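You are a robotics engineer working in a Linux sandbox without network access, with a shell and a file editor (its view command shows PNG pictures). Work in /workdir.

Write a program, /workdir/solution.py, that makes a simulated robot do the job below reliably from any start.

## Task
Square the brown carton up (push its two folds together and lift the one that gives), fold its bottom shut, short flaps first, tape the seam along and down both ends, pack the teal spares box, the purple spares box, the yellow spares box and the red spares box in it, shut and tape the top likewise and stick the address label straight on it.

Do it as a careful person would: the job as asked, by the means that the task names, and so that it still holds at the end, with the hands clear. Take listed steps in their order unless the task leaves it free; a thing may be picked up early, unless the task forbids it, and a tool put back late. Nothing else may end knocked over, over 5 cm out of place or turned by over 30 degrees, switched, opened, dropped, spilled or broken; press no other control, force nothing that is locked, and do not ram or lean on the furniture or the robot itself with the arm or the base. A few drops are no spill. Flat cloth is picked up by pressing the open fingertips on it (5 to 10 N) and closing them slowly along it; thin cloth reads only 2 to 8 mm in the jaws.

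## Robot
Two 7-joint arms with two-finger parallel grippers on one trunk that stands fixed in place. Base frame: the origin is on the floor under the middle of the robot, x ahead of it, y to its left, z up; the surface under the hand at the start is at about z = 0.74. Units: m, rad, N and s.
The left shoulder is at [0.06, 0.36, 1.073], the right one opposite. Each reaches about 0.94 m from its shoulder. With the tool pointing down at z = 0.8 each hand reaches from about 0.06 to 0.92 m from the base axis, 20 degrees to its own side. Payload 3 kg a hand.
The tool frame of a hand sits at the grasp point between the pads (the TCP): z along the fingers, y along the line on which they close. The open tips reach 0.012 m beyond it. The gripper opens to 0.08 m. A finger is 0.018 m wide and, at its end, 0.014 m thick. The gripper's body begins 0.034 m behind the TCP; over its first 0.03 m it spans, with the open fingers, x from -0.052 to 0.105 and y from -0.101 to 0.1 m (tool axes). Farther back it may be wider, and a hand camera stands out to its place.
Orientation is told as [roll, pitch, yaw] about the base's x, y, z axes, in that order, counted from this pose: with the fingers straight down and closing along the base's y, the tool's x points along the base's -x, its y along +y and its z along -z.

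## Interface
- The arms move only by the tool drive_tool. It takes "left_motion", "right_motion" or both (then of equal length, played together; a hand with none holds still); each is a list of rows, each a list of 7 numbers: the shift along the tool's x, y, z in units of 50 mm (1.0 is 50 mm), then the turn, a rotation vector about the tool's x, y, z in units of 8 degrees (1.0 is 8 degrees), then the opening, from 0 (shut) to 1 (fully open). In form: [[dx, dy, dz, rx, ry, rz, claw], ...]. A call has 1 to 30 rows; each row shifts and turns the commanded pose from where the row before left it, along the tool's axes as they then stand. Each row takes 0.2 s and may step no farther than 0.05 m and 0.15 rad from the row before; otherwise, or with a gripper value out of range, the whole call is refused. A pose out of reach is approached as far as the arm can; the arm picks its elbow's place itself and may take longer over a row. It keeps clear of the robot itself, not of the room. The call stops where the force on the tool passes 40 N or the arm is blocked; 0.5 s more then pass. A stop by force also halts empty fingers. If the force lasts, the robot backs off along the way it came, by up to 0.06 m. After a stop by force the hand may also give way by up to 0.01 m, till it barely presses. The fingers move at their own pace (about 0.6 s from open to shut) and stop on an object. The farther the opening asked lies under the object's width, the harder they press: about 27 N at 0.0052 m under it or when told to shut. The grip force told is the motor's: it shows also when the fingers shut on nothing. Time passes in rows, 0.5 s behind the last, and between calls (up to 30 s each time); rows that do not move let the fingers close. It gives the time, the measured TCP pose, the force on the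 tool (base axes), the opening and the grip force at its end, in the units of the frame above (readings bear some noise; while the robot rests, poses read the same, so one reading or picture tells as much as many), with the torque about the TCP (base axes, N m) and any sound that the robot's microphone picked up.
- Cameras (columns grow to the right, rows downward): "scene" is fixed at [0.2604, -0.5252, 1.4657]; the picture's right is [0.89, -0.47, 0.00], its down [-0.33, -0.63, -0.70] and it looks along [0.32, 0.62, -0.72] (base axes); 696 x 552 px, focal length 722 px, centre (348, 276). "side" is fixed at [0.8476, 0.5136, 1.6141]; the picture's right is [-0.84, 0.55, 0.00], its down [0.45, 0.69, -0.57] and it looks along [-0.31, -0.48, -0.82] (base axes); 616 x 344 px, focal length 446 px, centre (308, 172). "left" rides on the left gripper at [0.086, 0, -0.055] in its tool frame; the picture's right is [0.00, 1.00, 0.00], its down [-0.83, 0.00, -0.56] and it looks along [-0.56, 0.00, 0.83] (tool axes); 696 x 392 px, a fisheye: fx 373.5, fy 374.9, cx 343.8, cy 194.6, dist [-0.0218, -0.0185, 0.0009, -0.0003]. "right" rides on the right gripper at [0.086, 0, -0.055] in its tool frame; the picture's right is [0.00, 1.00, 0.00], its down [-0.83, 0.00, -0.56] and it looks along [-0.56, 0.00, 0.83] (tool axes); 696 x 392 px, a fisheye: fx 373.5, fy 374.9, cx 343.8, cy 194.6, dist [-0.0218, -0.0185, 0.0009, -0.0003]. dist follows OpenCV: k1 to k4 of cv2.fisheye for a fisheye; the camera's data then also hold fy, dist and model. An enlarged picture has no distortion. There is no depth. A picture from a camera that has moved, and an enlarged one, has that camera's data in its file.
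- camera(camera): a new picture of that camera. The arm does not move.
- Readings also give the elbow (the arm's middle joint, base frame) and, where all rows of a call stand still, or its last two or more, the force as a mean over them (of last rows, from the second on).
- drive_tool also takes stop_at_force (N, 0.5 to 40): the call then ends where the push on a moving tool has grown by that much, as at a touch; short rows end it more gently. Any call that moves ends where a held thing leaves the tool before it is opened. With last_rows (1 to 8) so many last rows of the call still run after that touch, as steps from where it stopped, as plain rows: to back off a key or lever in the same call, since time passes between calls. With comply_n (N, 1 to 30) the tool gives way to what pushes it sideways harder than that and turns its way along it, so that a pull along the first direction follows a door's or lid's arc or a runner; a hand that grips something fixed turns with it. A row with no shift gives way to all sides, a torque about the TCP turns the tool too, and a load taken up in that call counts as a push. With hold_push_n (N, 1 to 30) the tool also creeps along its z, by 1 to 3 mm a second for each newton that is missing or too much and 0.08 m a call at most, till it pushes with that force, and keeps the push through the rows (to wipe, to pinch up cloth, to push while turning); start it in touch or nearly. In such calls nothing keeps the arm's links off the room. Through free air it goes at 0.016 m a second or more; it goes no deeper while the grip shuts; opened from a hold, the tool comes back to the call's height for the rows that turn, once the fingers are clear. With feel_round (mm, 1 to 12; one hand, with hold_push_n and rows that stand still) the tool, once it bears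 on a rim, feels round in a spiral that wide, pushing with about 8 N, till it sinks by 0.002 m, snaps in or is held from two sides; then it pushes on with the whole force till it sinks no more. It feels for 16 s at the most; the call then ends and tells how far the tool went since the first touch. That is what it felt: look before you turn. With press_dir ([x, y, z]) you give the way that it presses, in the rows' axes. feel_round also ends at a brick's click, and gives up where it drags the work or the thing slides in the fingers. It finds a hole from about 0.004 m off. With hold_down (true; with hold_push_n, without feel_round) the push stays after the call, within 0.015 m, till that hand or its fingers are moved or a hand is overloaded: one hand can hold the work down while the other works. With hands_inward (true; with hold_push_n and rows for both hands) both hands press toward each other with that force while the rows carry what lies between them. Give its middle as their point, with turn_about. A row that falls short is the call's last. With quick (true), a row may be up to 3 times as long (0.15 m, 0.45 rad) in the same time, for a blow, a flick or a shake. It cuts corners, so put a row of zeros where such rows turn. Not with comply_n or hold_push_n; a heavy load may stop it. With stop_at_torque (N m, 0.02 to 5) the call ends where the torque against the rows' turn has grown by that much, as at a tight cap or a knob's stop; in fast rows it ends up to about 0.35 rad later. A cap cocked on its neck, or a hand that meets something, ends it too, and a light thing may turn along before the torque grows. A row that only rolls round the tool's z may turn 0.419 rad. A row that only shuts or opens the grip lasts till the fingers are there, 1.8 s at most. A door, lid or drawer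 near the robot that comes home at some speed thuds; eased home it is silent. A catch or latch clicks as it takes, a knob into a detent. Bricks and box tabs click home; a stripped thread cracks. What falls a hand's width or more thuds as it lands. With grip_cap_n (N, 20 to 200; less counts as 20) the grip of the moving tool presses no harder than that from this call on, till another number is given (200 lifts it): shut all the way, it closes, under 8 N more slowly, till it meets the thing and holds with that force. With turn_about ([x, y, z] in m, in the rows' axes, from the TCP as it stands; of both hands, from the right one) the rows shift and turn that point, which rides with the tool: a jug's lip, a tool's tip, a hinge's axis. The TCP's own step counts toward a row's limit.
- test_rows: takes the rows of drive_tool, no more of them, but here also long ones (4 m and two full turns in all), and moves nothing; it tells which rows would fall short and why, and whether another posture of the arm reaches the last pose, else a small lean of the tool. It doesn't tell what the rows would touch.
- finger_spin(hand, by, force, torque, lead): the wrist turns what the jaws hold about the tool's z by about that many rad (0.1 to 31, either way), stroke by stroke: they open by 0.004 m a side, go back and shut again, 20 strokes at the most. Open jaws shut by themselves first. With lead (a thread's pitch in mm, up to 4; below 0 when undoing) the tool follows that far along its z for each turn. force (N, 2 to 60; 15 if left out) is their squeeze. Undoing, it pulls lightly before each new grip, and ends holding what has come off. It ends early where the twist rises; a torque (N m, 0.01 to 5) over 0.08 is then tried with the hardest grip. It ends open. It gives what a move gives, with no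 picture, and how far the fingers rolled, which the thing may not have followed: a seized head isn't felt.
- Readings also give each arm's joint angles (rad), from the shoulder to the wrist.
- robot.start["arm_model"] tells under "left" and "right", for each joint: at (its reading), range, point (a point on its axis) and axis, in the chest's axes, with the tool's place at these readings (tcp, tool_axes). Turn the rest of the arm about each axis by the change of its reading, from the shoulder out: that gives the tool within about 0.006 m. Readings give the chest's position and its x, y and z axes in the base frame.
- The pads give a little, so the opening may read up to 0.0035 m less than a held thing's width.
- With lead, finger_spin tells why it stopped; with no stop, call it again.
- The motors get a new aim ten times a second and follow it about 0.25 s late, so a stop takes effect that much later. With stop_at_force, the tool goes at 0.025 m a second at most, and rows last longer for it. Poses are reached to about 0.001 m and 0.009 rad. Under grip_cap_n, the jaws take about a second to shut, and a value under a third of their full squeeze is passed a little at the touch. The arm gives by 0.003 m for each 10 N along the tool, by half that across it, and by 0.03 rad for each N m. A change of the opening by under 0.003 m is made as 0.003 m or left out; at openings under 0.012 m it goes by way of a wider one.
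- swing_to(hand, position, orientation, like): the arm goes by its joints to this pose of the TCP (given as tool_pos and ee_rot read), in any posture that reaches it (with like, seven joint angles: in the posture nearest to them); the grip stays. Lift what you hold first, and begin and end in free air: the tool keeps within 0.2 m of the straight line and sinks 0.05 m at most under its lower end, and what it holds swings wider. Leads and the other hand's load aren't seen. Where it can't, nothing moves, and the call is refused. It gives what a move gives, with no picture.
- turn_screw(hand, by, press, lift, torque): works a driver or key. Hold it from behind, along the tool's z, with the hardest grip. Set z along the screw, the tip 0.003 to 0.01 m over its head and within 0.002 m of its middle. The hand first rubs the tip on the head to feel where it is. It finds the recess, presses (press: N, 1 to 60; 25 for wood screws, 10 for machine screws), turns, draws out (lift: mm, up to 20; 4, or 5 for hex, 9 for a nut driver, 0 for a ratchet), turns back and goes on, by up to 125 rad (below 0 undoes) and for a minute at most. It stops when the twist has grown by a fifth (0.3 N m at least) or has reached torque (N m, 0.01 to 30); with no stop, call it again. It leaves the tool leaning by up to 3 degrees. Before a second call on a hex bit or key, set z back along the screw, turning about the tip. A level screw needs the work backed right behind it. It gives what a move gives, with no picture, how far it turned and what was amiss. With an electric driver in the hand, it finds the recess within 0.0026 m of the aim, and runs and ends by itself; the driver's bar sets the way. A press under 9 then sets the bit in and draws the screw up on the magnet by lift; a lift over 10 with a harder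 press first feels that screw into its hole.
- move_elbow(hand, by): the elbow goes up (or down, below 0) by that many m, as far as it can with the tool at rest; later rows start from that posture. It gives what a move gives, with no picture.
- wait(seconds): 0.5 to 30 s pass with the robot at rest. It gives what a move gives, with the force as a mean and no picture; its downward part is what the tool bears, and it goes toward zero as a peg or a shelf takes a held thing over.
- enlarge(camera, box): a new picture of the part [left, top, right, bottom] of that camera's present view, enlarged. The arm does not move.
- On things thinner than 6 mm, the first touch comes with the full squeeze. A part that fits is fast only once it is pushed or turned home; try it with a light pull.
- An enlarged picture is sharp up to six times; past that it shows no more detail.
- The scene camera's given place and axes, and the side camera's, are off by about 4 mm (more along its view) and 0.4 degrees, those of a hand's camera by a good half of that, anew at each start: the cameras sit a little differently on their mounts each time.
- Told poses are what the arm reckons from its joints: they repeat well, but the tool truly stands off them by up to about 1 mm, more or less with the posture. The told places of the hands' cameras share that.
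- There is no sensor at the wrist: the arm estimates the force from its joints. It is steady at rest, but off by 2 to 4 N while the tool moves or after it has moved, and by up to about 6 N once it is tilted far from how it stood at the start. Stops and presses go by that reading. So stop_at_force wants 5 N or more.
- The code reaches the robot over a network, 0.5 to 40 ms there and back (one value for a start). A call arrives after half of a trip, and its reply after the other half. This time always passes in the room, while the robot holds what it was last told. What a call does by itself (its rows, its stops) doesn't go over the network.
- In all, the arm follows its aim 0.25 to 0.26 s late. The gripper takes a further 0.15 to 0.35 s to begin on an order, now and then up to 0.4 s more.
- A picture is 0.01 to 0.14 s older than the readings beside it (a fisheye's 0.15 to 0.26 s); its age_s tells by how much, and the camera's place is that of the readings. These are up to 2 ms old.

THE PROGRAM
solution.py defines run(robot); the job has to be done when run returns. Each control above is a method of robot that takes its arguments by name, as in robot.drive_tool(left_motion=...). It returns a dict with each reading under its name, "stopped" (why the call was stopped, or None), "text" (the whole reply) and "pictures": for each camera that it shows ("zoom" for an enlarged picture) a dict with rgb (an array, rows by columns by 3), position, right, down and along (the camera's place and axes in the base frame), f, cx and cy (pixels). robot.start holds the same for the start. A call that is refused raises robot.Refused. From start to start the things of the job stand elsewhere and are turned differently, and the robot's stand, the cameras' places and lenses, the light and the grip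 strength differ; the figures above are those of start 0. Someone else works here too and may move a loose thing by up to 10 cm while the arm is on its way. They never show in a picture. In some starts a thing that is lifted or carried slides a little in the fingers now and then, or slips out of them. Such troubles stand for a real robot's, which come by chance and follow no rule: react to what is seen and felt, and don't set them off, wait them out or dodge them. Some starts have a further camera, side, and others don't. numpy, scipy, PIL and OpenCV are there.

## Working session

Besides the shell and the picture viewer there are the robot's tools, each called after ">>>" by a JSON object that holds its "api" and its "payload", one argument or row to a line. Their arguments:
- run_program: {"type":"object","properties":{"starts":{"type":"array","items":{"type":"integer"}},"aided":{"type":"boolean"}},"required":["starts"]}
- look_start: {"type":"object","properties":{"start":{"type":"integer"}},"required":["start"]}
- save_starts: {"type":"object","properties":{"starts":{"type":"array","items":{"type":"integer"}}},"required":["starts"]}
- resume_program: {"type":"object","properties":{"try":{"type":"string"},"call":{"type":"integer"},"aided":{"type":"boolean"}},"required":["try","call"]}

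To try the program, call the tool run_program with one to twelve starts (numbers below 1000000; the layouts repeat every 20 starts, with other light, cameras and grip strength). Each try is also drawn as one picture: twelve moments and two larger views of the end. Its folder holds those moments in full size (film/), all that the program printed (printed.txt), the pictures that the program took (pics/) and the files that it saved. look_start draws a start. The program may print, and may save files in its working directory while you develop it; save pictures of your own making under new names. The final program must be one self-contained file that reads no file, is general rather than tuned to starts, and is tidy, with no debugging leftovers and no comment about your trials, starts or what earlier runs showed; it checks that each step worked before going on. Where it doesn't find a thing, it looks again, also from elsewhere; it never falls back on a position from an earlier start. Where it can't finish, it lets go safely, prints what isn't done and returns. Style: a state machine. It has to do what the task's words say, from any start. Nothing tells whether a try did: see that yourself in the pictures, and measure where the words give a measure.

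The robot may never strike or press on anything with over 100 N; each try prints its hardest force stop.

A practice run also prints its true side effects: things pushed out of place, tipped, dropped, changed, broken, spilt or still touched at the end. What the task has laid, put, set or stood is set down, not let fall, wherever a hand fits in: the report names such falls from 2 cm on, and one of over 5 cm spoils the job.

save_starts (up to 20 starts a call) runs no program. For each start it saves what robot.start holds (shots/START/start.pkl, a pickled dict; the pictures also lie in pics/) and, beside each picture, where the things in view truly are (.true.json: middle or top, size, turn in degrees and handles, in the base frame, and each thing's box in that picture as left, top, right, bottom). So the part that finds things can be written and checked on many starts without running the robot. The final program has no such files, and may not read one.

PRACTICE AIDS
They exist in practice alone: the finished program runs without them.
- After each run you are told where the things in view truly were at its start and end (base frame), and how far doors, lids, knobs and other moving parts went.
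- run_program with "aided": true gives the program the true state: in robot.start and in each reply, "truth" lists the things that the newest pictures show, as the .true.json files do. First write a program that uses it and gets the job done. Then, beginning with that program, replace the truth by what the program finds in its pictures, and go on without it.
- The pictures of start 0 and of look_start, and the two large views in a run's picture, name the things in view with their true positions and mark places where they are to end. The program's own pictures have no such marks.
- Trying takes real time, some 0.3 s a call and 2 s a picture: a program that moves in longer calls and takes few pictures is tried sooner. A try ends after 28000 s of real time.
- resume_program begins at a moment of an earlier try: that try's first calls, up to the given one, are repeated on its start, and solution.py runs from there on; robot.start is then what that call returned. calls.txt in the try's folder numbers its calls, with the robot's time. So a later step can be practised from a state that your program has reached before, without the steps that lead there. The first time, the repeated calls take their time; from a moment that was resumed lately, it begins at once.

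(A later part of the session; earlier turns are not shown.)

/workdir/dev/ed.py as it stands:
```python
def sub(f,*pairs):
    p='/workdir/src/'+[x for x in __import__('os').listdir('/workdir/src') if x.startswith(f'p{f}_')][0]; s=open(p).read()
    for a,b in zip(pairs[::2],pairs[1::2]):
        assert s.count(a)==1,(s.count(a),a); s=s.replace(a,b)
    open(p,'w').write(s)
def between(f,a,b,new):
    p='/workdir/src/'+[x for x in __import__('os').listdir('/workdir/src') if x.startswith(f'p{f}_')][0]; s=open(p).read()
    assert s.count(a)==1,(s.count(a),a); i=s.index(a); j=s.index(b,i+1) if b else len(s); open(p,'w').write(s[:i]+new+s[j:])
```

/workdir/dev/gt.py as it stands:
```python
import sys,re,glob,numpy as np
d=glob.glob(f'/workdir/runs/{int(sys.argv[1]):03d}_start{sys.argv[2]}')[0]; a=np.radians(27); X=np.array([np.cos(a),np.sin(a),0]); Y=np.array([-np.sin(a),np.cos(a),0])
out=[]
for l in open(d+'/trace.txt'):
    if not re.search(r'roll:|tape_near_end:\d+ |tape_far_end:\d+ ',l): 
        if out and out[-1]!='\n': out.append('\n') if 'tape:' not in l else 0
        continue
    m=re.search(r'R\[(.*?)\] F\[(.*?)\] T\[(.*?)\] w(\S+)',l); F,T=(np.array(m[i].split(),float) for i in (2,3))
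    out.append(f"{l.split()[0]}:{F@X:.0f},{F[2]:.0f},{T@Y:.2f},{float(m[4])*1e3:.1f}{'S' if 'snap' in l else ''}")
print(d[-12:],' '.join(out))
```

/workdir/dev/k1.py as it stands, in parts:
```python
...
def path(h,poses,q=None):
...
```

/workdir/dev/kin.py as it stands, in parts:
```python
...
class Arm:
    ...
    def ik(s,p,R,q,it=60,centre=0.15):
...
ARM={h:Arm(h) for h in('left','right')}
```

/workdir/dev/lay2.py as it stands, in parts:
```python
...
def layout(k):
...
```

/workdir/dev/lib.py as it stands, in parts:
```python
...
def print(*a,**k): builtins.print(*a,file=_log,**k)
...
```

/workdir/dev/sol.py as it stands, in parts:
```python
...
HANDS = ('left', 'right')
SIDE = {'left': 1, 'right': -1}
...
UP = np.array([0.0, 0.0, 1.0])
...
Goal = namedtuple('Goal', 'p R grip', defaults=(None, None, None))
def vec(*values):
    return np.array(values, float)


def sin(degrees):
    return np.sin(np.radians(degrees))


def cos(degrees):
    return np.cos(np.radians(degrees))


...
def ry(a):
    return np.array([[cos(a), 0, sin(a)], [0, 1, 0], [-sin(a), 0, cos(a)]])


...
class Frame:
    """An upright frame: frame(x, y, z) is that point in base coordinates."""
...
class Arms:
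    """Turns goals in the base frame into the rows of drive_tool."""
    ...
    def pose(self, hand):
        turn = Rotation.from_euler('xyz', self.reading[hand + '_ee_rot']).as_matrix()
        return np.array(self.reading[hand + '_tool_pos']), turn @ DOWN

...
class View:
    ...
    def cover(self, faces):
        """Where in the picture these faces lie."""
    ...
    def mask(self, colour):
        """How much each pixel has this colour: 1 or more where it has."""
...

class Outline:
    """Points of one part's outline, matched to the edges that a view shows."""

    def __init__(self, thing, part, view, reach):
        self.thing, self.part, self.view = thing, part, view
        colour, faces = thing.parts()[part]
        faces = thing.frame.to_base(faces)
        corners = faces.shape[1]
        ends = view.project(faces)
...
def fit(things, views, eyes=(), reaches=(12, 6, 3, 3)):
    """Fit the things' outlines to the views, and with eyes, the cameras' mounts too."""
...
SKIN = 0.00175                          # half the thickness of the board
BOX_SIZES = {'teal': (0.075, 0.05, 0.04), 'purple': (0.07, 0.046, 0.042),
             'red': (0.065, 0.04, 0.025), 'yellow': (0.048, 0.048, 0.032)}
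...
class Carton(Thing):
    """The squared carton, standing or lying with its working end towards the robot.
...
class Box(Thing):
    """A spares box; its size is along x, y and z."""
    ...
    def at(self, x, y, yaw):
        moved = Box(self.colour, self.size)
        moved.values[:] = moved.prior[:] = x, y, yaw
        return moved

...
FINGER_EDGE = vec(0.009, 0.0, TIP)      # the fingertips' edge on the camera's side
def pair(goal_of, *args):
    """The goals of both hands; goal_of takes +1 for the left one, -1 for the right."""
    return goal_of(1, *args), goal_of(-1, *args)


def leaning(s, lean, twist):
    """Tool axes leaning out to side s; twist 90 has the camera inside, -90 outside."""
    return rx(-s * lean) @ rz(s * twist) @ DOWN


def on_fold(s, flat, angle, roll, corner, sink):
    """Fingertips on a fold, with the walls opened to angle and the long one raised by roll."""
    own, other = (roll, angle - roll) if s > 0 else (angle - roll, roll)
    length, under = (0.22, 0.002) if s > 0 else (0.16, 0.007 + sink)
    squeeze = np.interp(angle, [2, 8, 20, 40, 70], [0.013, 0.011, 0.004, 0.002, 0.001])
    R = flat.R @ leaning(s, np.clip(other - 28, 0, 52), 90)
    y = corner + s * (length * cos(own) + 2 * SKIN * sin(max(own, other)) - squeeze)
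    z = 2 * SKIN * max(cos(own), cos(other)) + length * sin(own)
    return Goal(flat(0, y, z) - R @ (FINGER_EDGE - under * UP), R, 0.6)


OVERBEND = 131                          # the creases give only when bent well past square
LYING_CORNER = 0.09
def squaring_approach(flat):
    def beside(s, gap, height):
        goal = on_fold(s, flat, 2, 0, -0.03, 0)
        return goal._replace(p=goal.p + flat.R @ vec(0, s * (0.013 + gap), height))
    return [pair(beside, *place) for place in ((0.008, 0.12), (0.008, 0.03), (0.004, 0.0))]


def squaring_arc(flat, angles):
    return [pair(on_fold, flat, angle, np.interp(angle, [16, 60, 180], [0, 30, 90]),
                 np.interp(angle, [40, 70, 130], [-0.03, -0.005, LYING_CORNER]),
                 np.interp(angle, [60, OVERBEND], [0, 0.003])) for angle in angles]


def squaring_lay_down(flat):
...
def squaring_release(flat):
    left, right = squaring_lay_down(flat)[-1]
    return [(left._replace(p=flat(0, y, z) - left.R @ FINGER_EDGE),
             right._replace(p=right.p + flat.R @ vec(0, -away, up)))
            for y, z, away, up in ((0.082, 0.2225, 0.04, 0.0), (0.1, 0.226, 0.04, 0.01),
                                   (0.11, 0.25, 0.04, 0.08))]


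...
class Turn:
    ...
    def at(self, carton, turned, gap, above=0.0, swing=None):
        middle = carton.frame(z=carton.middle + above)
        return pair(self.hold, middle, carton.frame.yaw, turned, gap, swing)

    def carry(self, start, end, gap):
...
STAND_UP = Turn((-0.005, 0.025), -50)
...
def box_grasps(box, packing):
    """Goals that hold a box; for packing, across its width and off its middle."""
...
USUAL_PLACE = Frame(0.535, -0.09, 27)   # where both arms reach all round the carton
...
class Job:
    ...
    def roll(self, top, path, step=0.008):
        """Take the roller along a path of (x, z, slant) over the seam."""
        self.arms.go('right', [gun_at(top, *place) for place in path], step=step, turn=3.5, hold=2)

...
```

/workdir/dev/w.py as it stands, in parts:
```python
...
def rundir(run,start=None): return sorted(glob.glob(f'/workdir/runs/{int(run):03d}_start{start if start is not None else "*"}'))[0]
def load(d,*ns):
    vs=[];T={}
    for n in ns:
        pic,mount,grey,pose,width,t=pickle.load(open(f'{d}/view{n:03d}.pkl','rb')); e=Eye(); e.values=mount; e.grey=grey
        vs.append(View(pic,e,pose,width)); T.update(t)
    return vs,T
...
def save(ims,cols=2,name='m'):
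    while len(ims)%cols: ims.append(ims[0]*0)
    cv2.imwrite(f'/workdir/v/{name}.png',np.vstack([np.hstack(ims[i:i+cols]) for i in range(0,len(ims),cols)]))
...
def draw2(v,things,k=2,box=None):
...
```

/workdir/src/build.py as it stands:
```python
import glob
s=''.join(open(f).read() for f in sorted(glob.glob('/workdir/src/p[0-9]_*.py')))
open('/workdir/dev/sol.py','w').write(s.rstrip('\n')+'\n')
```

```bash
cd /workdir && python3 - <<'E'
import sys; sys.path.insert(0,'dev')
from ed import *
between(4,"def on_fold(","OVERBEND =",'''def on_fold(s, flat, angle, roll, corner, sink):
    """Fingertips on a fold, with the walls opened to angle and the long one raised by roll."""
    own, other = (roll, angle - roll) if s > 0 else (angle - roll, roll)
    length, under = (0.22, 0.002) if s > 0 else (0.16, 0.007 + sink)
    squeeze = np.interp(angle, [2, 8, 20, 40, 70], [0.013, 0.011, 0.004, 0.002, 0.001])
    R = flat.R @ leaning(s, np.clip(other - 28, 0, 52), -s * 90)
    y = corner + s * (length * cos(own) + 2 * SKIN * sin(max(own, other)) - squeeze)
    z = 2 * SKIN * max(cos(own), cos(other)) + length * sin(own)
    return Goal(flat(0, y, z) - R @ (FINGER_EDGE * (-s, 1, 1) - under * UP), R, 0.6)


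''')
sub(4,"flat(0, y, z) - left.R @ FINGER_EDGE)","flat(0, y, z) - left.R @ (FINGER_EDGE * (-1, 1, 1)))")
E
python3 src/build.py; cat > dev/k5.py <<'E'
import sys; sys.path.insert(0,'/workdir/dev')
from sol import *
from kin import *
np.set_printoptions(precision=2,suppress=True,linewidth=200)
print(ARM['left'].lim.T)
def follow(pairs):
    out=[]
    for i,h in enumerate(HANDS):
        s=SIDE[h]; q=Arms.USUAL_JOINTS*vec(s,1,s,1,s,1,1); worst=(9,0); E=0
        for p in pairs:
            q,e=ARM[h].ik(p[i].p,p[i].R,q,it=40); E=max(E,e); m=np.minimum(q-ARM[h].lim[:,0],ARM[h].lim[:,1]-q); worst=min(worst,(m.min(),m.argmin()+1))
        out.append(f"{worst[0]:.2f}q{worst[1]}{'!' if E>.002 else ' '}")
    return ''.join(out)
for x,y in ((.49,-.16),(.5,-.05),(.56,-.1),(.66,-.15),(.64,0)):
    for yaw in (-20,-10,0,10,20):
        F=Frame(x,y,yaw); ly=Carton(F,True,False); up=Carton(USUAL_PLACE,False,False)
        sq=squaring_approach(F)+squaring_arc(F,np.linspace(2,131,8))+squaring_lay_down(F)[::8]+squaring_release(F)
        su=[pair(over_side,ly),STAND_UP.at(ly,0,.025,.08,-20),STAND_UP.at(ly,0,.025)]+STAND_UP.carry(ly,up,0)[::2]
        print(x,y,yaw,follow(sq),'|',follow(su))
E
python3 dev/k5.py; python3 - <<'E'
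import sys; sys.path.insert(0,'/workdir/dev')
from lay2 import *
import sol
for k in range(20):
    flat,boxes,lab,gun=layout(k); print(k,np.round(flat.values,2),end=' ; ')
E
```

```text
[[-2.86 -1.73 -2.86  0.1  -2.86 -0.58 -3.65]
 [ 2.86  1.73  2.86  3.04  2.86  3.12  2.08]]
0.49 -0.16 -20 0.97q4 0.19q4  | 0.71q4 0.23q4 
0.49 -0.16 -10 0.79q4 0.29q4  | 0.71q4 0.39q4 
0.49 -0.16 0 0.65q4 0.40q4  | 0.70q4 0.56q4 
0.49 -0.16 10 0.54q4 0.52q4  | 0.44q5 0.71q4 
0.49 -0.16 20 0.45q4 0.63q4  | 0.16q5 0.79q7 
0.5 -0.05 -20 0.83q4 0.03q7  | 0.68q4 0.24q4 
0.5 -0.05 -10 0.69q4 0.07q7  | 0.65q4 0.38q4 
0.5 -0.05 0 0.55q4 0.25q7  | 0.58q4 0.53q4 
0.5 -0.05 10 0.41q4 0.43q7  | 0.45q4 0.71q4 
0.5 -0.05 20 0.30q4 0.60q7  | 0.35q4 0.78q7 
0.56 -0.1 -20 0.98q2 0.00q7! | 0.70q4 0.41q4 
0.56 -0.1 -10 0.95q4 0.20q7  | 0.71q4 0.56q4 
0.56 -0.1 0 0.78q4 0.40q7  | 0.71q4 0.73q4 
0.56 -0.1 10 0.64q4 0.58q7  | 0.65q5 0.78q7 
0.56 -0.1 20 0.53q4 0.73q7  | 0.37q5 0.78q7 
0.66 -0.15 -20 0.67q2 0.21q7  | 0.68q2 0.73q4 
0.66 -0.15 -10 0.78q2 0.40q7  | 0.72q4 0.76q7 
0.66 -0.15 0 0.86q2 0.56q7  | 0.73q4 0.77q7 
0.66 -0.15 10 0.92q2 0.71q7  | 0.73q4 0.78q7 
0.66 -0.15 20 0.85q4 0.71q2  | 0.47q5 0.75q2 
0.64 0 -20 0.89q2 0.06q7  | 0.70q4 0.71q5 
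0.64 0 -10 0.97q2 0.17q7  | 0.70q4 0.75q7 
0.64 0 0 0.97q4 0.34q7  | 0.71q4 0.76q7 
0.64 0 10 0.80q4 0.49q7  | 0.71q4 0.77q7 
0.64 0 20 0.66q4 0.63q7  | 0.66q5 0.78q7 
0 [ 0.53 -0.02 11.  ] ; 1 [ 0.59 -0.09  7.  ] ; 2 [ 0.65 -0.12 20.  ] ; 3 [ 0.57 -0.12  0.  ] ; 4 [  0.51  -0.04 -12.  ] ; 5 [ 0.55 -0.03 21.  ] ; 6 [ 0.49 -0.15  8.  ] ; 7 [ 0.49 -0.04  8.  ] ; 8 [ 0.6   0.08 -9.  ] ; 9 [ 0.48 -0.14  0.  ] ; 10 [  0.54  -0.11 -18.  ] ; 11 [ 0.57 -0.07  1.  ] ; 12 [ 0.52 -0.12  0.  ] ; 13 [  0.58  -0.08 -11.  ] ; 14 [ 0.58 -0.15 -4.  ] ; 15 [ 0.64 -0.13 11.  ] ; 16 [  0.51  -0.06 -15.  ] ; 17 [ 0.53 -0.08 15.  ] ; 18 [ 0.64 -0.17  1.  ] ; 19 [ 0.57 -0.12  0.  ] ; 
```

```bash
cd /workdir && sed -n '/^\[3[0-9][0-9]/,$p' runs/079_start1/log.txt | head -24 | cut -c1-220; dev/T 79 1 321 330; grep -A3 "fold_long" runs/079_start{1,3,4,9}/log.txt | grep find | cut -c1-200; grep -h -A30 '^3[23][0-9]' runs/079_start1/calls.txt | head -5 | cut -c1-300
```

```text
[308|705s] pack
[308|705s] fold_short
     311 find Carton/Ss[0.535 -0.094] [27.0 -2.0 0.0 -0.0 -14.0 -13.0] s0.93 err[0.9 -1.3] z0.792 yaw 27.0 bt=-15 ft=-15 bw=92 lw=88 rw=88 lb=90 rb=90
[321|748s] fold_long
     324 find Carton/Ss[0.537 -0.092] [29.0 -2.0 80.0 80.0 -14.0 -13.0] s0.94 err[0.8 -0.8] z0.792 yaw 29.0 ft=-15 bt=-15 rt=82 lt=90 bw=92 rw=88 lw=88 rb=90 lb=90
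    326 fold_long:1420 drive_tool  stopped in row 15 (left hand): the force on the tool passed its limit at 52 N (the readings are from 
!! fold_long: stopped in row 15 (left hand): the force on the tool passed its limit at 52 N (the readings are from after the stop); the commanded pose is now the measured one
[332|770s] fold_long
     335 find Carton/Ss[0.534 -0.086] [29.0 -1.0 80.0 80.0 13.0 -2.0] s0.90 err[1.0 -1.1] z0.792 yaw 29.0 bt=-3 ft=12 rt=82 lt=90 bw=92 rw=88 lw=88 rb=90 fb=90
    337 fold_long:1420 drive_tool  stopped in row 15 (left hand): the force on the tool passed its limit at 59 N (the readings are from 
!! fold_long: stopped in row 15 (left hand): the force on the tool passed its limit at 59 N (the readings are from after the stop); the commanded pose is now the measured one
[343|793s] fold_long
     346 find Carton/Ss[0.531 -0.077] [29.0 -1.0 80.0 80.0 13.0 -2.0] s0.91 err[0.7 -0.1] z0.792 yaw 29.0 ft=13 bt=-2 rt=82 lt=90 bw=92 rw=88 lw=88 rb=90 fb=90
    348 fold_long:1420 drive_tool  stopped in row 15 (left hand): the force on the tool passed its limit at 53 N (the readings are from 
!! fold_long: stopped in row 15 (left hand): the force on the tool passed its limit at 53 N (the readings are from after the stop); the commanded pose is now the measured one
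[354|816s] fold_long
     357 find Carton/Ss[0.528 -0.067] [29.0 -1.0 80.0 80.0 14.0 -1.0] s0.90 err[0.5 -0.6] z0.792 yaw 29.0 ft=13 bt=-2 rt=82 lt=90 bw=92 rw=88 lw=88 rb=90 fb=90
    359 fold_long:1420 drive_tool  stopped in row 15 (left hand): the force on the tool passed its limit at 55 N (the readings are from 
!! fold_long: stopped in row 15 (left hand): the force on the tool passed its limit at 55 N (the readings are from after the stop); the commanded pose is now the measured one
!! Not done: fold its top shut, tape its top, stick the label on
END done 4 {'fold_long': 4} 839s
321 rest:233 R[.54 -.3 1.09] F[-.2 -1.7 1.0] T[.21 -.01 -.05] w.0  
322 look:1072 L[.555 .054 1.124] F[.0 -1.4 -.2] T[.53 .0 .12] w.08 R[.514 -.242 1.123] F[-.6 -.8 .4] T[.0 -.02 -.14] w.08  
325 fold_long:1419 L[.472 .024 .956] F[.4 -1.6 -2.2] T[.21 .07 .15] w.08 R[.6 -.208 .958] F[.3 -2.7 1.7] T[.11 .02 -.05] w.08  
326 fold_long:1420 L[.504 -.027 .908] F[-1.2 5.0 2.8] T[.06 .14 -.1] w.08 R[.577 -.164 .908] F[2.6 -7.2 .6] T[.12 -.07 -.12] w.08  stopped in row 15 (left hand): the force on the tool passed its limit
327 let_go:1055 L[.487 -.003 .91] F[1.2 -2.6 -.8] T[.4 -.05 .06] w.08 R[.59 -.189 .912] F[-.6 -2.6 -2.1] T[.4 .1 -.07] w.08  
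328 let_go:1056 L[.481 .01 .931] F[-.1 -2.7 -1.2] T[.22 -.1 .07] w.08 R[.597 -.201 .932] F[-.4 -1.0 -1.2] T[.19 -.01 -.13] w.08  
329 rest:231 L[.481 .011 1.068] F[.9 -1.4 -.4] T[.33 -.09 -.07] w.08  
330 rest:233 L[.54 .301 1.09] F[-.4 -.7 -.9] T[.32 .01 .2] w.08  
runs/079_start1/log.txt-     103 find Carton/So[0.539 -0.092] [26.0 3.0 80.0 76.0 -10.0 -9.0] s0.87 err[1.0 -0.8] z0.871 yaw -154.0 bb=-11 fb=-10 lb=89 rb=90 bw=92 lw=88 rw=88 bt=1 ft=1
runs/079_start1/log.txt-     114 find Carton/So[0.539 -0.094] [27.0 3.0 85.0 85.0 53.0 53.0] s0.94 err[0.7 -1.1] z0.871 yaw -154.0 bb=52 fb=51 rb=89 lb=89 bw=92 rw=88 lw=88 bt=1 ft=1
runs/079_start1/log.txt-     324 find Carton/Ss[0.537 -0.092] [29.0 -2.0 80.0 80.0 -14.0 -13.0] s0.94 err[0.8 -0.8] z0.792 yaw 29.0 ft=-15 bt=-15 rt=82 lt=90 bw=92 rw=88 lw=88 rb=90 lb=90
runs/079_start1/log.txt-     335 find Carton/Ss[0.534 -0.086] [29.0 -1.0 80.0 80.0 13.0 -2.0] s0.90 err[1.0 -1.1] z0.792 yaw 29.0 bt=-3 ft=12 rt=82 lt=90 bw=92 rw=88 lw=88 rb=90 fb=90
runs/079_start1/log.txt-     346 find Carton/Ss[0.531 -0.077] [29.0 -1.0 80.0 80.0 13.0 -2.0] s0.91 err[0.7 -0.1] z0.792 yaw 29.0 ft=13 bt=-2 rt=82 lt=90 bw=92 rw=88 lw=88 rb=90 fb=90
runs/079_start1/log.txt-     357 find Carton/Ss[0.528 -0.067] [29.0 -1.0 80.0 80.0 14.0 -1.0] s0.90 err[0.5 -0.6] z0.792 yaw 29.0 ft=13 bt=-2 rt=82 lt=90 bw=92 rw=88 lw=88 rb=90 fb=90
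runs/079_start3/log.txt-     126 find Carton/So[0.536 -0.092] [26.0 1.0 89.0 80.0 -8.0 -12.0] s0.84 err[0.3 1.7] z0.871 yaw -153.0 bb=-11 fb=-11 lb=86 rb=88 bw=92 lw=88 rw=88 bt=1
runs/079_start3/log.txt-     380 find Carton/Ss[0.532 -0.094] [29.0 0.0 80.0 80.0 -16.0 -13.0] s0.91 err[2.2 0.9] z0.792 yaw 28.0 bt=-15 ft=-14 lt=84 rt=91 bw=91 rw=89 lw=89 rb=90 lb=90
runs/079_start3/log.txt-     391 find Carton/Ss[0.535 -0.098] [29.0 0.0 85.0 85.0 52.0 54.0] s0.96 err[1.2 1.2] z0.792 yaw 28.0 bt=51 ft=50 lt=88 rt=90 bw=90 lw=90 rw=90 lb=90 bb=90
runs/079_start4/log.txt-     114 find Carton/So[0.536 -0.091] [28.0 2.0 74.0 80.0 -9.0 -9.0] s0.83 err[-0.2 -0.1] z0.871 yaw -153.0 bb=-10 fb=-10 rb=85 lb=87 bw=91 lw=89 rw=89 bt=1 ft=1
runs/079_start4/log.txt-     125 find Carton/So[0.536 -0.092] [28.0 1.0 85.0 85.0 51.0 53.0] s0.95 err[0.4 -0.4] z0.871 yaw -152.0 bb=52 fb=50 rb=88 lb=88 bw=91 rw=89 lw=89 bt=1 ft=1
runs/079_start4/log.txt-     336 find Carton/Ss[0.532 -0.09] [28.0 0.0 80.0 80.0 -14.0 -14.0] s0.97 err[0.2 -0.4] z0.792 yaw 27.0 bt=-15 ft=-15 lt=85 rt=88 bw=91 lw=89 rw=89 lb=90 rb=90
runs/079_start4/log.txt-     347 find Carton/Ss[0.532 -0.09] [28.0 0.0 85.0 85.0 52.0 53.0] s0.99 err[0.3 0.3] z0.792 yaw 27.0 ft=49 bt=51 rt=88 lt=88 bw=91 rw=89 lw=89 rb=90 lb=90
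runs/079_start9/log.txt-     123 find Carton/So[0.482 -0.171] [25.0 1.0 78.0 79.0 -10.0 -11.0] s0.84 err[-1.1 -1.2] z0.871 yaw -154.0 fb=-10 bb=-12 rb=85 lb=91 bw=92 rw=88 lw=88 ft=1 bt=1
320 746.0 s drive_tool
321 748.2 s swing_to
322 752.4 s drive_tool
323 752.4 s camera
324 752.4 s camera
```

```bash
cd /workdir && for s in 1 3 4 9; do echo == $s; grep -E "^\[|find Carton" runs/079_start$s/log.txt | awk '/^\[/{st=$0;next}{match($0,/bw=[0-9]+/); printf "%s %s; ", st, substr($0,RSTART,RLENGTH)}'; echo; done; python3 - <<'E'
import json,glob
f=sorted(glob.glob('/workdir/shots/1/pics/*scene*.true.json')+glob.glob('/workdir/shots/1/*scene*.true.json'))
print(f)
d=json.load(open(f[0]))
for t in (d if isinstance(d,list) else d['things']):
    if 'carton' in t['name']: print({k:v for k,v in t.items() if k not in('box',)})
E
```

```text
== 1
[63|164s] stand_up bw=95; [77|200s] spread bw=92; [87|219s] fold_short bw=92; [100|262s] fold_long bw=92; [111|305s] tape bw=92; [157|408s] check_tape bw=92; [178|450s] set_upright bw=92; [196|490s] spread bw=92; [206|511s] pack bw=92; [231|555s] pack bw=92; [257|608s] pack bw=92; [282|655s] pack bw=92; [308|705s] fold_short bw=92; [321|748s] fold_long bw=92; [332|770s] fold_long bw=92; [343|793s] fold_long bw=92; [354|816s] fold_long bw=92; 
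== 3
[83|196s] stand_up bw=93; [97|233s] spread bw=92; [107|251s] fold_short bw=92; [120|294s] fold_long bw=92; [134|339s] tape bw=91; [181|444s] check_tape bw=91; [202|485s] set_upright bw=91; [220|525s] spread bw=91; [230|544s] pack bw=91; [255|588s] pack bw=91; [287|648s] pack bw=91; [313|699s] pack bw=91; [338|742s] pack bw=91; [364|792s] fold_short bw=91; [377|834s] fold_long bw=91; [388|878s] tape bw=90; [435|984s] check_tape bw=90; 
== 4
[74|172s] stand_up bw=94; [88|209s] spread bw=90; [98|228s] fold_short bw=91; [111|270s] fold_long bw=91; [122|313s] tape bw=91; [170|417s] check_tape bw=91; [191|459s] set_upright bw=91; [209|499s] spread bw=91; [219|519s] pack bw=91; [244|564s] pack bw=91; [269|614s] pack bw=91; [294|659s] pack bw=91; [320|710s] fold_short bw=91; [333|754s] fold_long bw=91; [344|798s] tape bw=91; [391|905s] check_tape bw=91; 
== 9
[80|182s] stand_up bw=94; [94|220s] spread bw=91; [104|238s] fold_short bw=92; [117|280s] fold_long bw=92; [131|327s] tape bw=91; 
['/workdir/shots/1/pics/000_scene.true.json']
{'name': 'brown carton', 'centre': [0.577, -0.007, 0.742], 'size': [0.22, 0.101, 0.004], 'yaw': -83.0, 'tilt': 0, 'foot_top_z': [0.74, 0.743]}
{'name': 'brown carton inside', 'top': [0.533, -0.012, 0.823], 'size': [0.208, 0.148], 'yaw': -83.0}
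{'name': 'brown carton front bottom flap', 'centre': [0.487, -0.017, 0.742], 'handles': [[0.451, 0.014, 0.742]], 'moves': 'turns', 'axis': [-0.12, 0.99, 0.0], 'pivot': [0.527, -0.013, 0.742], 'now': 0.0, 'shut_open': [90.0, 0.0]}
{'name': 'brown carton left bottom flap', 'centre': [0.487, 0.013, 0.748], 'handles': [[0.458, -0.016, 0.749]], 'moves': 'turns', 'axis': [0.12, -0.99, 0.03], 'pivot': [0.527, 0.018, 0.748], 'now': 0.0, 'shut_open': [90.0, 0.0]}
{'name': 'brown carton back bottom flap', 'centre': [0.505, -0.176, 0.751], 'handles': [[0.477, -0.215, 0.751]], 'moves': 'turns', 'axis': [0.12, -0.99, 0.0], 'pivot': [0.546, -0.171, 0.751], 'now': 0.0, 'shut_open': [90.0, 0.0]}
{'name': 'brown carton left wall', 'centre': [0.574, 0.023, 0.748], 'moves': 'turns', 'axis': [-0.99, -0.12, 0.0], 'pivot': [0.583, -0.056, 0.749], 'now': 2.0, 'shut_open': [90.0, 0.0]}
{'name': 'brown carton right bottom flap', 'centre': [0.513, -0.206, 0.745], 'handles': [[0.478, -0.184, 0.744]], 'moves': 'turns', 'axis': [-0.12, 0.99, -0.03], 'pivot': [0.553, -0.201, 0.745], 'now': -0.0, 'shut_open': [90.0, 0.0]}
{'name': 'brown carton back wall', 'centre': [0.596, -0.165, 0.751], 'moves': 'turns', 'axis': [-0.99, -0.12, 0.0], 'pivot': [0.609, -0.275, 0.749], 'now': 178.0, 'shut_open': [90.0, 0.0]}
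{'name': 'brown carton right wall', 'centre': [0.599, -0.196, 0.745], 'moves': 'turns', 'axis': [-0.99, -0.12, 0.0], 'pivot': [0.59, -0.116, 0.743], 'now': 2.0, 'shut_open': [90.0, 0.0]}
{'name': 'brown carton left top flap', 'centre': [0.661, 0.033, 0.748], 'handles': [[0.693, 0.037, 0.748]], 'moves': 'turns', 'axis': [-0.12, 0.99, -0.03], 'pivot': [0.62, 0.029, 0.748], 'now': 0.0, 'shut_open': [90.0, 0.0]}
{'name': 'brown carton front top flap', 'centre': [0.668, 0.004, 0.742], 'handles': [[0.7, 0.008, 0.742]], 'moves': 'turns', 'axis': [0.12, -0.99, 0.0], 'pivot': [0.628, -0.001, 0.742], 'now': 0.0, 'shut_open': [90.0, 0.0]}
```

```bash
cd /workdir && ls runs/079_start4 | grep -v -E "^(ck|view)"; ls runs/079_start4/pics | tail -22 | grep png | tr '\n' ' '; for s in 1 3 4; do python3 dev/gt.py 79 $s; done; python3 - <<'E'
import sys; sys.path.insert(0,'/workdir/dev')
from w import *
d=rundir(79,4); ns=sorted(int(f[-7:-4]) for f in glob.glob(d+'/view*.pkl')); print([n for n in ns if n>385 or 168<n<180])
ns=[n for n in ns if 391<n<399]
vs,T=load(d,*ns); save([draw2(v,[],1.3) for v in vs],2)
print([ (k,v) for k,v in T.items() if 'tape' in k and 'gun' not in k])
E
```

```text
calls.txt
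film
film.png
log.txt
pics
printed.txt
solution.py
trace.txt
444_left.png 445_right.png 452_left.png 459_left.png 461_left.png 463_left.png 484_left.png 486_left.png 487_right.png 489_left.png 490_right.png s/079_start1 129:-0,-4,-0.05,21.9 130:0,-7,0.08,21.9 131:1,-6,-0.41,21.9 132:6,-5,-0.77,22.1 133:3,-4,-0.56,22.1 134:1,6,0.44,21.9 137:-0,4,-0.64,22.9 138:1,-2,-0.20,22.5 139:-1,-4,0.33,21.9 140:-6,-6,0.88,22.2 141:-4,-6,0.81,22.3 142:-1,-6,0.30,22.3 143:2,-6,0.12,22.3 144:1,-5,0.17,22.3 145:-1,-6,0.25,22.3S 146:-1,-7,0.25,22.3 

s/079_start3 152:-4,-6,-0.33,22.0 153:-4,-6,-0.41,22.0 154:-0,-7,-1.03,22.0 155:0,-7,-1.33,22.0 156:1,-6,-1.00,22.0 157:-3,6,0.05,22.0 160:-2,6,-1.71,22.3 161:-5,-2,-0.98,22.1 162:-5,-6,-0.19,22.0 163:-10,-6,0.34,22.0 164:-10,-6,0.22,22.0 165:-4,-7,-0.33,22.0 166:-5,-7,-0.19,22.0 167:-5,-6,-0.13,22.0 168:-6,-8,-0.15,22.0 169:-7,-6,0.21,22.0S 170:-3,-7,-0.22,22.0 
 406:-5,-7,-0.52,22.0 407:-5,-8,-0.48,22.0 408:-4,-7,-0.52,22.0 409:-1,-7,-1.16,22.0 410:-0,-7,-1.35,22.0 411:-2,-4,-0.84,22.0 412:-4,1,-0.07,22.0 415:-2,6,-1.65,22.0 416:-4,-3,-0.76,22.0 417:-8,-7,0.05,22.0 418:-13,-6,0.64,22.0 419:-11,-6,0.54,22.0 420:-6,-7,-0.10,22.0 421:-4,-7,-0.27,22.0 422:-4,-6,-0.22,22.0 423:-9,-6,0.08,22.0S 424:-4,-6,-0.34,22.0 

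s/079_start4 140:-1,-5,0.14,21.9 141:-1,-5,0.12,21.9 142:2,-5,-0.29,21.9 143:4,-5,-0.73,22.1 144:3,-6,-0.49,22.1 145:-1,8,0.53,21.9 148:-1,5,-0.60,22.8 149:-1,-2,-0.19,22.3 150:-0,-5,0.35,21.9 151:-7,-5,1.08,22.1 152:-7,-4,0.79,22.1 153:-2,-5,0.30,22.1 154:-2,-6,0.23,22.1 155:-1,-6,0.32,22.1 156:-2,-6,0.27,22.1 157:-3,-5,0.49,22.1 158:-5,-4,0.68,22.1S 159:-1,-5,0.24,22.1 
 362:-3,-5,0.24,21.9 363:-1,-5,0.17,21.9 364:1,-6,-0.17,21.9 365:4,-6,-0.75,22.1 366:1,-5,-0.54,22.1 367:1,9,0.54,21.9 370:-1,0,-0.25,23.7 371:-2,-2,-0.17,22.3 372:-1,-4,0.48,21.9 373:-7,-4,0.90,22.1 374:-6,-4,1.10,22.1S 375:-0,-5,0.40,22.1 376:-2,-5,0.39,22.1 377:-2,-5,0.30,22.1 378:-2,-5,0.31,22.1 379:-4,-5,0.60,22.1S 380:-0,-6,0.40,22.1 

[172, 173, 175, 176, 393, 394, 396, 397, 403, 410, 412, 414, 434, 436, 437, 439, 440]
[]
```

View /workdir/v/m.png

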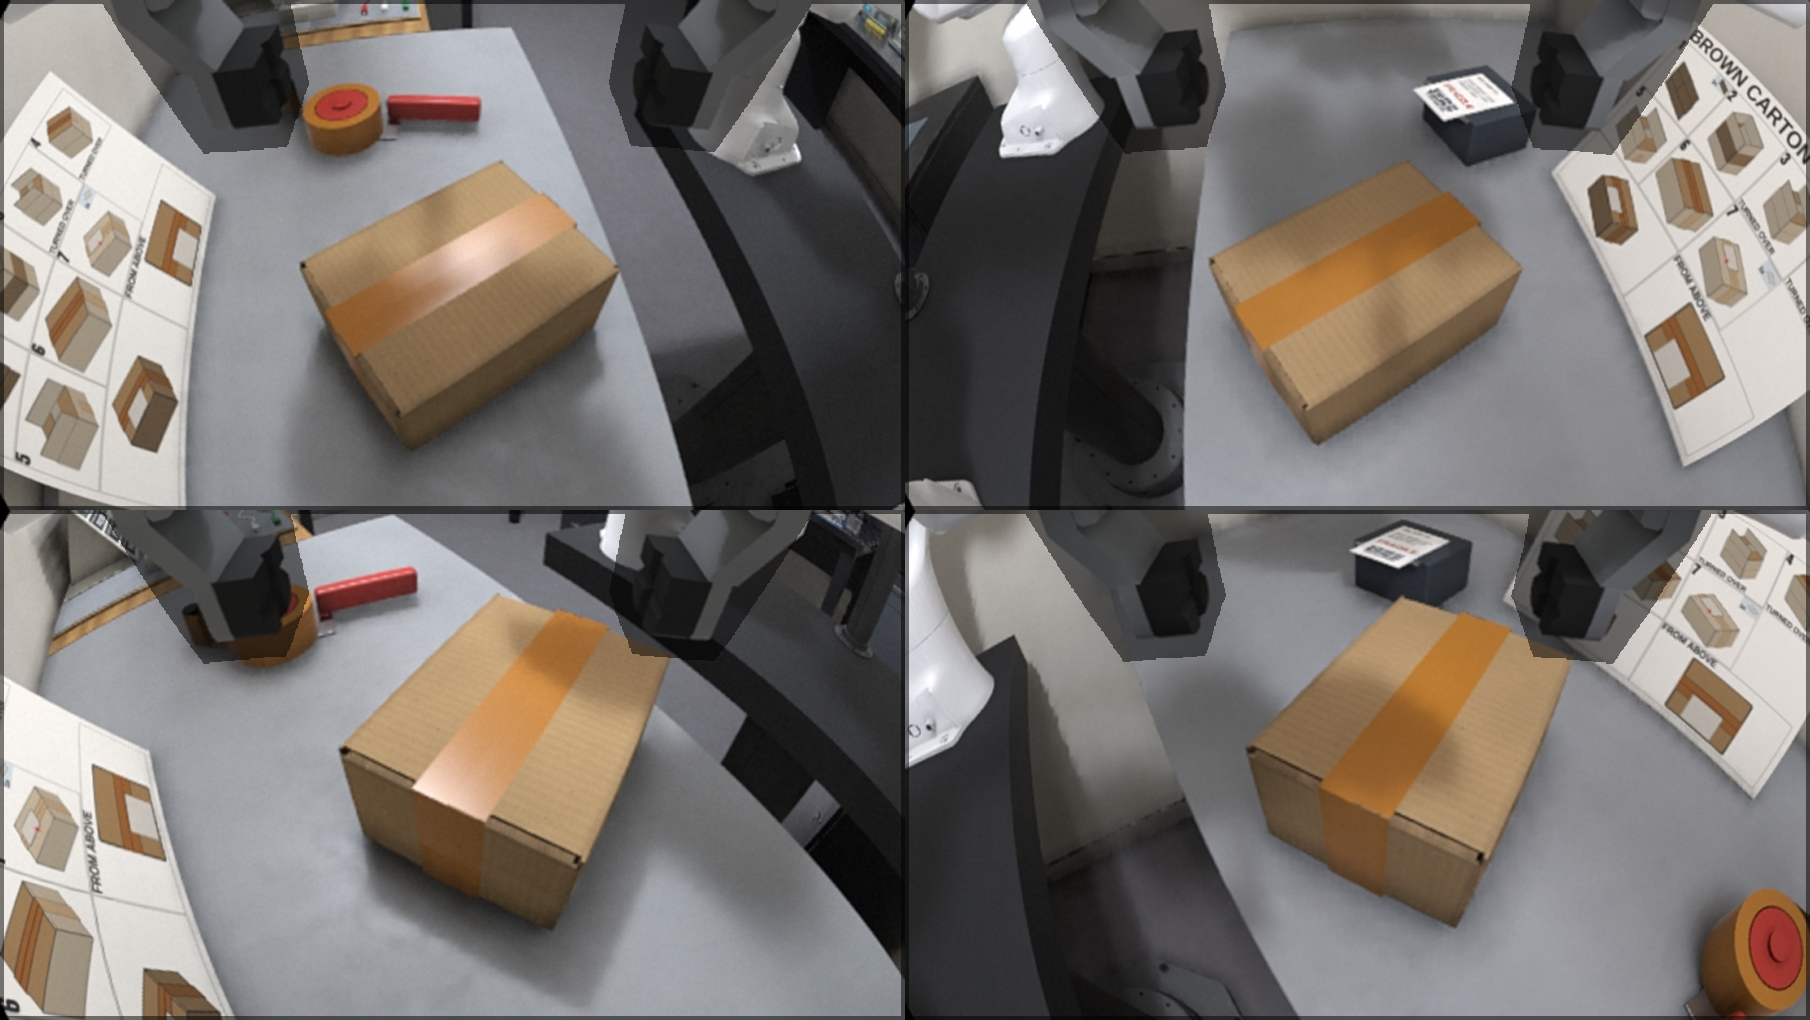

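```bash
cd /workdir && python3 - <<'E'
import sys; sys.path.insert(0,'dev')
from ed import *
sub(2,"class Outline:",'''def agreement(thing, views):
    """In pixels, how far the thing's silhouette covers its colour and nothing else."""
    return sum(np.vdot(view.cover(thing.frame.to_base(faces)) * view.open,
                       np.minimum(view.mask(colour), 1) - 0.5)
               for view in views for colour, faces in thing.parts())


def try_values(thing, views, which, choices, margin=0.0):
    """Give some of a thing's values the choice that agrees clearly better with the views."""
    best, best_score = thing.values[which].copy(), agreement(thing, views) + margin
    for choice in choices:
        thing.values[which] = choice
        score = agreement(thing, views)
        if score > best_score:
            best, best_score = choice, score
            thing.prior[which] = choice
    thing.values[which] = best


class Outline:''')
open('src/p3_things.py','a').write('''
class Held(Thing):
    """A thing in a hand. Its values tell how it has slid: along the tool's x and z, about its y."""

    def __init__(self, thing, hand, grasp, width):
        super().__init__()
        self.spread = vec(0.005, 0.005, 10)
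        self.thing, self.hand, self.grasp, self.width = thing, hand, grasp, width
        self.pose = grasp[:2]
        self.shapes = [(colour, (thing.frame.to_base(faces) - grasp.p) @ grasp.R)
                       for colour, faces in thing.parts()]

    @property
    def frame(self):
        return self

    def to_base(self, points):
        x, z, turn = self.values
        return (points @ ry(turn).T + vec(x, 0, z)) @ self.pose[1].T + self.pose[0]

    def parts(self):
        return self.shapes

    def corrected(self, goal):
        """The goal that holds the thing as goal would, had it not slid."""
        x, z, turn = self.values
        R = goal.R @ ry(-turn)
        return Goal(goal.p - R @ vec(x, 0, z), R, 0.0)

''')
E
python3 src/build.py; cat > dev/t_flap.py <<'E'
from w import *
import re
for s in (1,3,4,9):
    d=rundir(79,s); st=''
    for l in open(d+'/log.txt'):
        if l[0]=='[': st=l.split()[1]
        m=re.match(r'\s+(\d+) find Carton/S([os])\[(\S+) (\S+)\] \[(.*?)\]',l)
        if not m or st in('pack','stand_up'): continue
        n=int(m[1]); vs,T=load(d,n-1,n); v=np.array(m[5].split(),float)
        out=''
        for short,long in ((0,0),(88,50)):
            c=Carton(Frame(float(m[3])+.004,float(m[4])-.003,v[0]+1),False,m[2]=='s',short,long); t=time.time()
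            fit([c],vs,reaches=(12,6)); s0=c.support
            for k in (6,7,4,5): try_values(c,vs,k,(0,45,88) if k<6 else (-14,5,25,50,70,90),150)
            fit([c],vs); out+=f' | {s0:.2f} {np.round(c.values[3:]).astype(int)} {c.support:.2f}'
        print(s,n,st,v[1:].astype(int),out,f'{time.time()-t:.1f}s')
E
cd dev; python3 t_flap.py
```

```text
1 80 spread [2 0 0 0 2]  | 0.80 [2 0 0 0 2] 0.80 | 0.50 [2 0 0 0 2] 0.80 0.1s
1 90 fold_short [  2   0   0 -10  -9]  | 0.82 [  2   0   0 -10  -9] 0.82 | 0.50 [  2   0   0 -10  -9] 0.82 0.1s
1 103 fold_long [  3  80  76 -10  -9]  | 0.67 [  3  94  80 -10  -9] 0.88 | 0.67 [  3  94  80 -10  -9] 0.89 0.1s
1 114 tape [ 3 85 85 53 53]  | 0.44 [ 3 88 88 54 86] 0.89 | 0.94 [ 3 88 88 53 53] 0.93 0.1s
1 160 check_tape [ 3 90 90 84 82]  | 0.45 [ 3 88 88 83 82] 0.93 | 0.88 [ 3 88 88 83 82] 0.93 0.2s
1 199 spread [-2  0  0  1  2]  | 0.90 [-2  0  0  1  2] 0.90 | 0.50 [-2  0  0  1  2] 0.90 0.1s
1 311 fold_short [ -2   0   0 -14 -13]  | 0.92 [ -2   0   0 -14 -13] 0.93 | 0.53 [ -2   0   0 -14 -13] 0.93 0.1s
1 324 fold_long [ -2  80  80 -14 -13]  | 0.79 [ -2  88  88 -14 -13] 0.94 | 0.64 [ -2  88  88 -14 -13] 0.94 0.1s
1 335 fold_long [-1 80 80 13 -2]  | 0.80 [-1 88 88 13 -2] 0.90 | 0.58 [-1 88 88 13 -2] 0.90 0.1s
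1 346 fold_long [-1 80 80 13 -2]  | 0.79 [-1 88 88 13 -2] 0.92 | 0.59 [-1 88 88 13 -2] 0.92 0.1s
1 357 fold_long [-1 80 80 14 -1]  | 0.80 [-1 88 88 14 -1] 0.90 | 0.56 [-1 88 88 14 -1] 0.90 0.1s
3 100 spread [ 3  0  0 -1  0]  | 0.76 [3 0 0 0 2] 0.77 | 0.44 [3 0 0 0 3] 0.76 0.1s
3 110 fold_short [  3   0  -2 -10 -11]  | 0.77 [ 3  0  0 -9 -8] 0.77 | 0.49 [ 3  0  0 -9 -8] 0.76 0.1s
3 126 fold_long [  1  89  80  -8 -12]  | 0.61 [  1  89  94  -8 -11] 0.85 | 0.72 [  1  89  94  -8 -12] 0.85 0.1s
3 137 tape [ 3 85 85 52 53]  | 0.40 [ 3 88 88 52 85] 0.81 | 0.88 [ 3 88 88 52 53] 0.88 0.1s
3 184 check_tape [ 3 90 90 83 82]  | 0.38 [ 3 88 88 82 82] 0.91 | 0.86 [ 3 88 88 82 82] 0.91 0.1s
3 223 spread [ 0  0  1 -1  2]  | 0.94 [ 0  0  1 -1  2] 0.94 | 0.53 [ 0  0  1 -1  2] 0.94 0.1s
3 367 fold_short [  0   0   0 -16 -14]  | 0.92 [  0   0   0 -16 -14] 0.91 | 0.54 [  0   0   0 -16 -14] 0.90 0.1s
3 380 fold_long [  0  80  80 -16 -13]  | 0.78 [  0  88  88 -16 -13] 0.92 | 0.66 [  0  88  88 -16 -13] 0.91 0.1s
3 391 tape [ 0 85 85 52 54]  | 0.59 [ 1 88 88 87 87] 0.83 | 0.96 [ 0 88 88 52 53] 0.96 0.1s
3 438 check_tape [ 1 90 90 84 83]  | 0.54 [ 1 88 88 83 83] 0.93 | 0.89 [ 1 88 88 82 83] 0.93 0.1s
4 91 spread [1 0 0 0 0]  | 0.82 [1 0 0 0 1] 0.81 | 0.49 [1 0 0 0 2] 0.82 0.1s
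4 101 fold_short [ 1 -1  0 -9 -9]  | 0.81 [ 1  0  0 -9 -9] 0.81 | 0.50 [ 1  0  0 -9 -9] 0.81 0.1s
4 114 fold_long [ 2 74 80 -9 -9]  | 0.62 [ 2 79 79 -9 -9] 0.83 | 0.61 [ 2 79 79 -9 -9] 0.83 0.1s
4 125 tape [ 1 85 85 51 53]  | 0.39 [ 2 88 88 87 86] 0.79 | 0.95 [ 1 88 88 51 53] 0.95 0.1s
4 173 check_tape [ 1 90 90 83 83]  | 0.37 [ 1 88 88 83 82] 0.96 | 0.90 [ 1 88 88 82 83] 0.95 0.1s
4 212 spread [0 0 0 0 1]  | 0.97 [0 0 0 0 1] 0.96 | 0.57 [0 0 0 0 1] 0.97 0.1s
4 323 fold_short [  0   0   0 -14 -15]  | 0.95 [  0   0   0 -14 -15] 0.96 | 0.61 [  0   0   0 -14 -15] 0.96 0.1s
4 336 fold_long [  0  80  80 -14 -14]  | 0.81 [  0  88  88 -14 -14] 0.97 | 0.69 [  0  88  88 -14 -14] 0.97 0.1s
4 347 tape [ 0 85 85 52 53]  | 0.61 [ 0 88 88 87 86] 0.83 | 0.98 [ 0 88 88 52 53] 0.99 0.1s
4 394 check_tape [ 0 90 90 83 83]  | 0.55 [ 0 88 88 83 83] 0.95 | 0.91 [ 0 88 88 82 83] 0.95 0.1s
9 97 spread [ 2 -1  1  0  1]  | 0.80 [ 1 -1  1  0  2] 0.80 | 0.45 [ 1 -1  1  0  2] 0.81 0.1s
9 107 fold_short [  2  -1   0 -10  -9]  | 0.78 [ 2 -1  0 -9 -9] 0.76 | 0.48 [ 2 -1  0 -9 -9] 0.76 0.1s
9 123 fold_long [  1  78  79 -10 -11]  | 0.62 [  1  81  89 -10 -11] 0.85 | 0.69 [  1  81  89 -10 -11] 0.85 0.1s
9 134 tape [ 2 85 85 51 53]  | 0.38 [ 2 88 88 86 86] 0.78 | 0.92 [ 2 88 88 51 53] 0.91 0.1s
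```

```bash
cd /workdir && cat > dev/t_held.py <<'E'
from w import *
ims=[]
for s in (1,3,4):
    d=rundir(79,s)
    for f in sorted(glob.glob(d+'/view*.pkl')):
        n=int(f[-7:-4]); pic,mount,grey,pose,width,T=pickle.load(open(f,'rb'))
        if not(0.03<width<0.052 and abs(pose[0][2]-1)<.01): continue
        (v,),T=load(d,n)
        col=max(BOX_SIZES,key=lambda c:v.mask(c)[150:380,250:450].sum()); b=Box(col,BOX_SIZES[col]); b.values[:]=.55,.2,0
        g=list(box_grasps(b,True))[0]
        h=Held(b,'left',g,0); h.pose=pose; t=time.time()
        try_values(h,[v],[0,1,2],product(np.linspace(-.012,.012,5),np.linspace(0,.012,4),np.linspace(-30,30,7)),300); v0=h.values.copy()
        fit([h],[v],reaches=(16,8,4,3))
        tr=T.get(col+' spares box'); e=''
        if tr: e=((vec(*tr['centre'])-h.to_base(((b.frame(z=b.size[2]/2)-g.p)@g.R)[None])[0])*1e3).round(1),tr['tilt']
        print(s,n,col,v0*[1e3,1e3,1],(h.values*[1e3,1e3,1]).round(1),round(h.support,2),e,f'{time.time()-t:.1f}s')
        if s==3: ims.append(draw2(v,[h],1))
save(ims[:4],2)
E
cd dev; python3 t_held.py
```

```text
1 224 teal [-12.   8.  30.] [-13.8   8.5  35.7] 0.68 (array([ 0.3, -0.8, 15.3]), 0) 0.1s
1 250 purple [-12.   0.  30.] [-11.4   1.9  18.3] 0.6 (array([ 0.9, -2.1,  7.3]), 0) 0.1s
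1 275 red [-6.  0. 30.] [-8.6  2.6 23.8] 0.84 (array([-0.7,  1.5, 12.1]), 0) 0.1s
1 301 yellow [-12.   4.  30.] [-12.7   4.9  28.2] 0.38 (array([ 1.8, -3.7, 11.2]), 0) 0.1s
3 248 teal [-12.   8.  30.] [-15.    9.7  35.4] 0.69 (array([-1.3, -0.9, 16.8]), 0) 0.1s
3 274 purple [-12.  12.  30.] [-10.4  17.1  12.3] 0.38 (array([ 3.2, -9.1, 12.5]), 19) 0.1s
3 306 purple [-12.   4.  30.] [-11.4   3.9  19.3] 0.57 (array([ 1.2, -4.5, 11.1]), 1) 0.1s
3 331 red [-12.   8.  30.] [-8.8  5.6 29.8] 0.83 (array([-0.9, -0.6, 15.9]), 0) 0.1s
3 357 yellow [-12.   8.  30.] [-12.4   7.   28.2] 0.39 (array([ 1.3, -5.2, 13. ]), 1) 0.1s
4 237 teal [-12.   8.  30.] [-13.3   7.2  35.1] 0.7 (array([ 0.2, -1. , 14.6]), 0) 0.1s
4 262 purple [-12.   4.  30.] [-6.6  0.6 12.3] 0.64 (array([ 0.9, -2.3,  5. ]), 0) 0.1s
4 287 red [-6.  4. 30.] [-4.6  2.7 30.9] 0.84 (array([ 1.3, -3.7,  9.3]), 4) 0.1s
4 313 yellow [-12.   8.  30.] [-11.7   6.6  30.9] 0.56 (array([ 1.4, -2.8, 10.4]), 6) 0.1s
```

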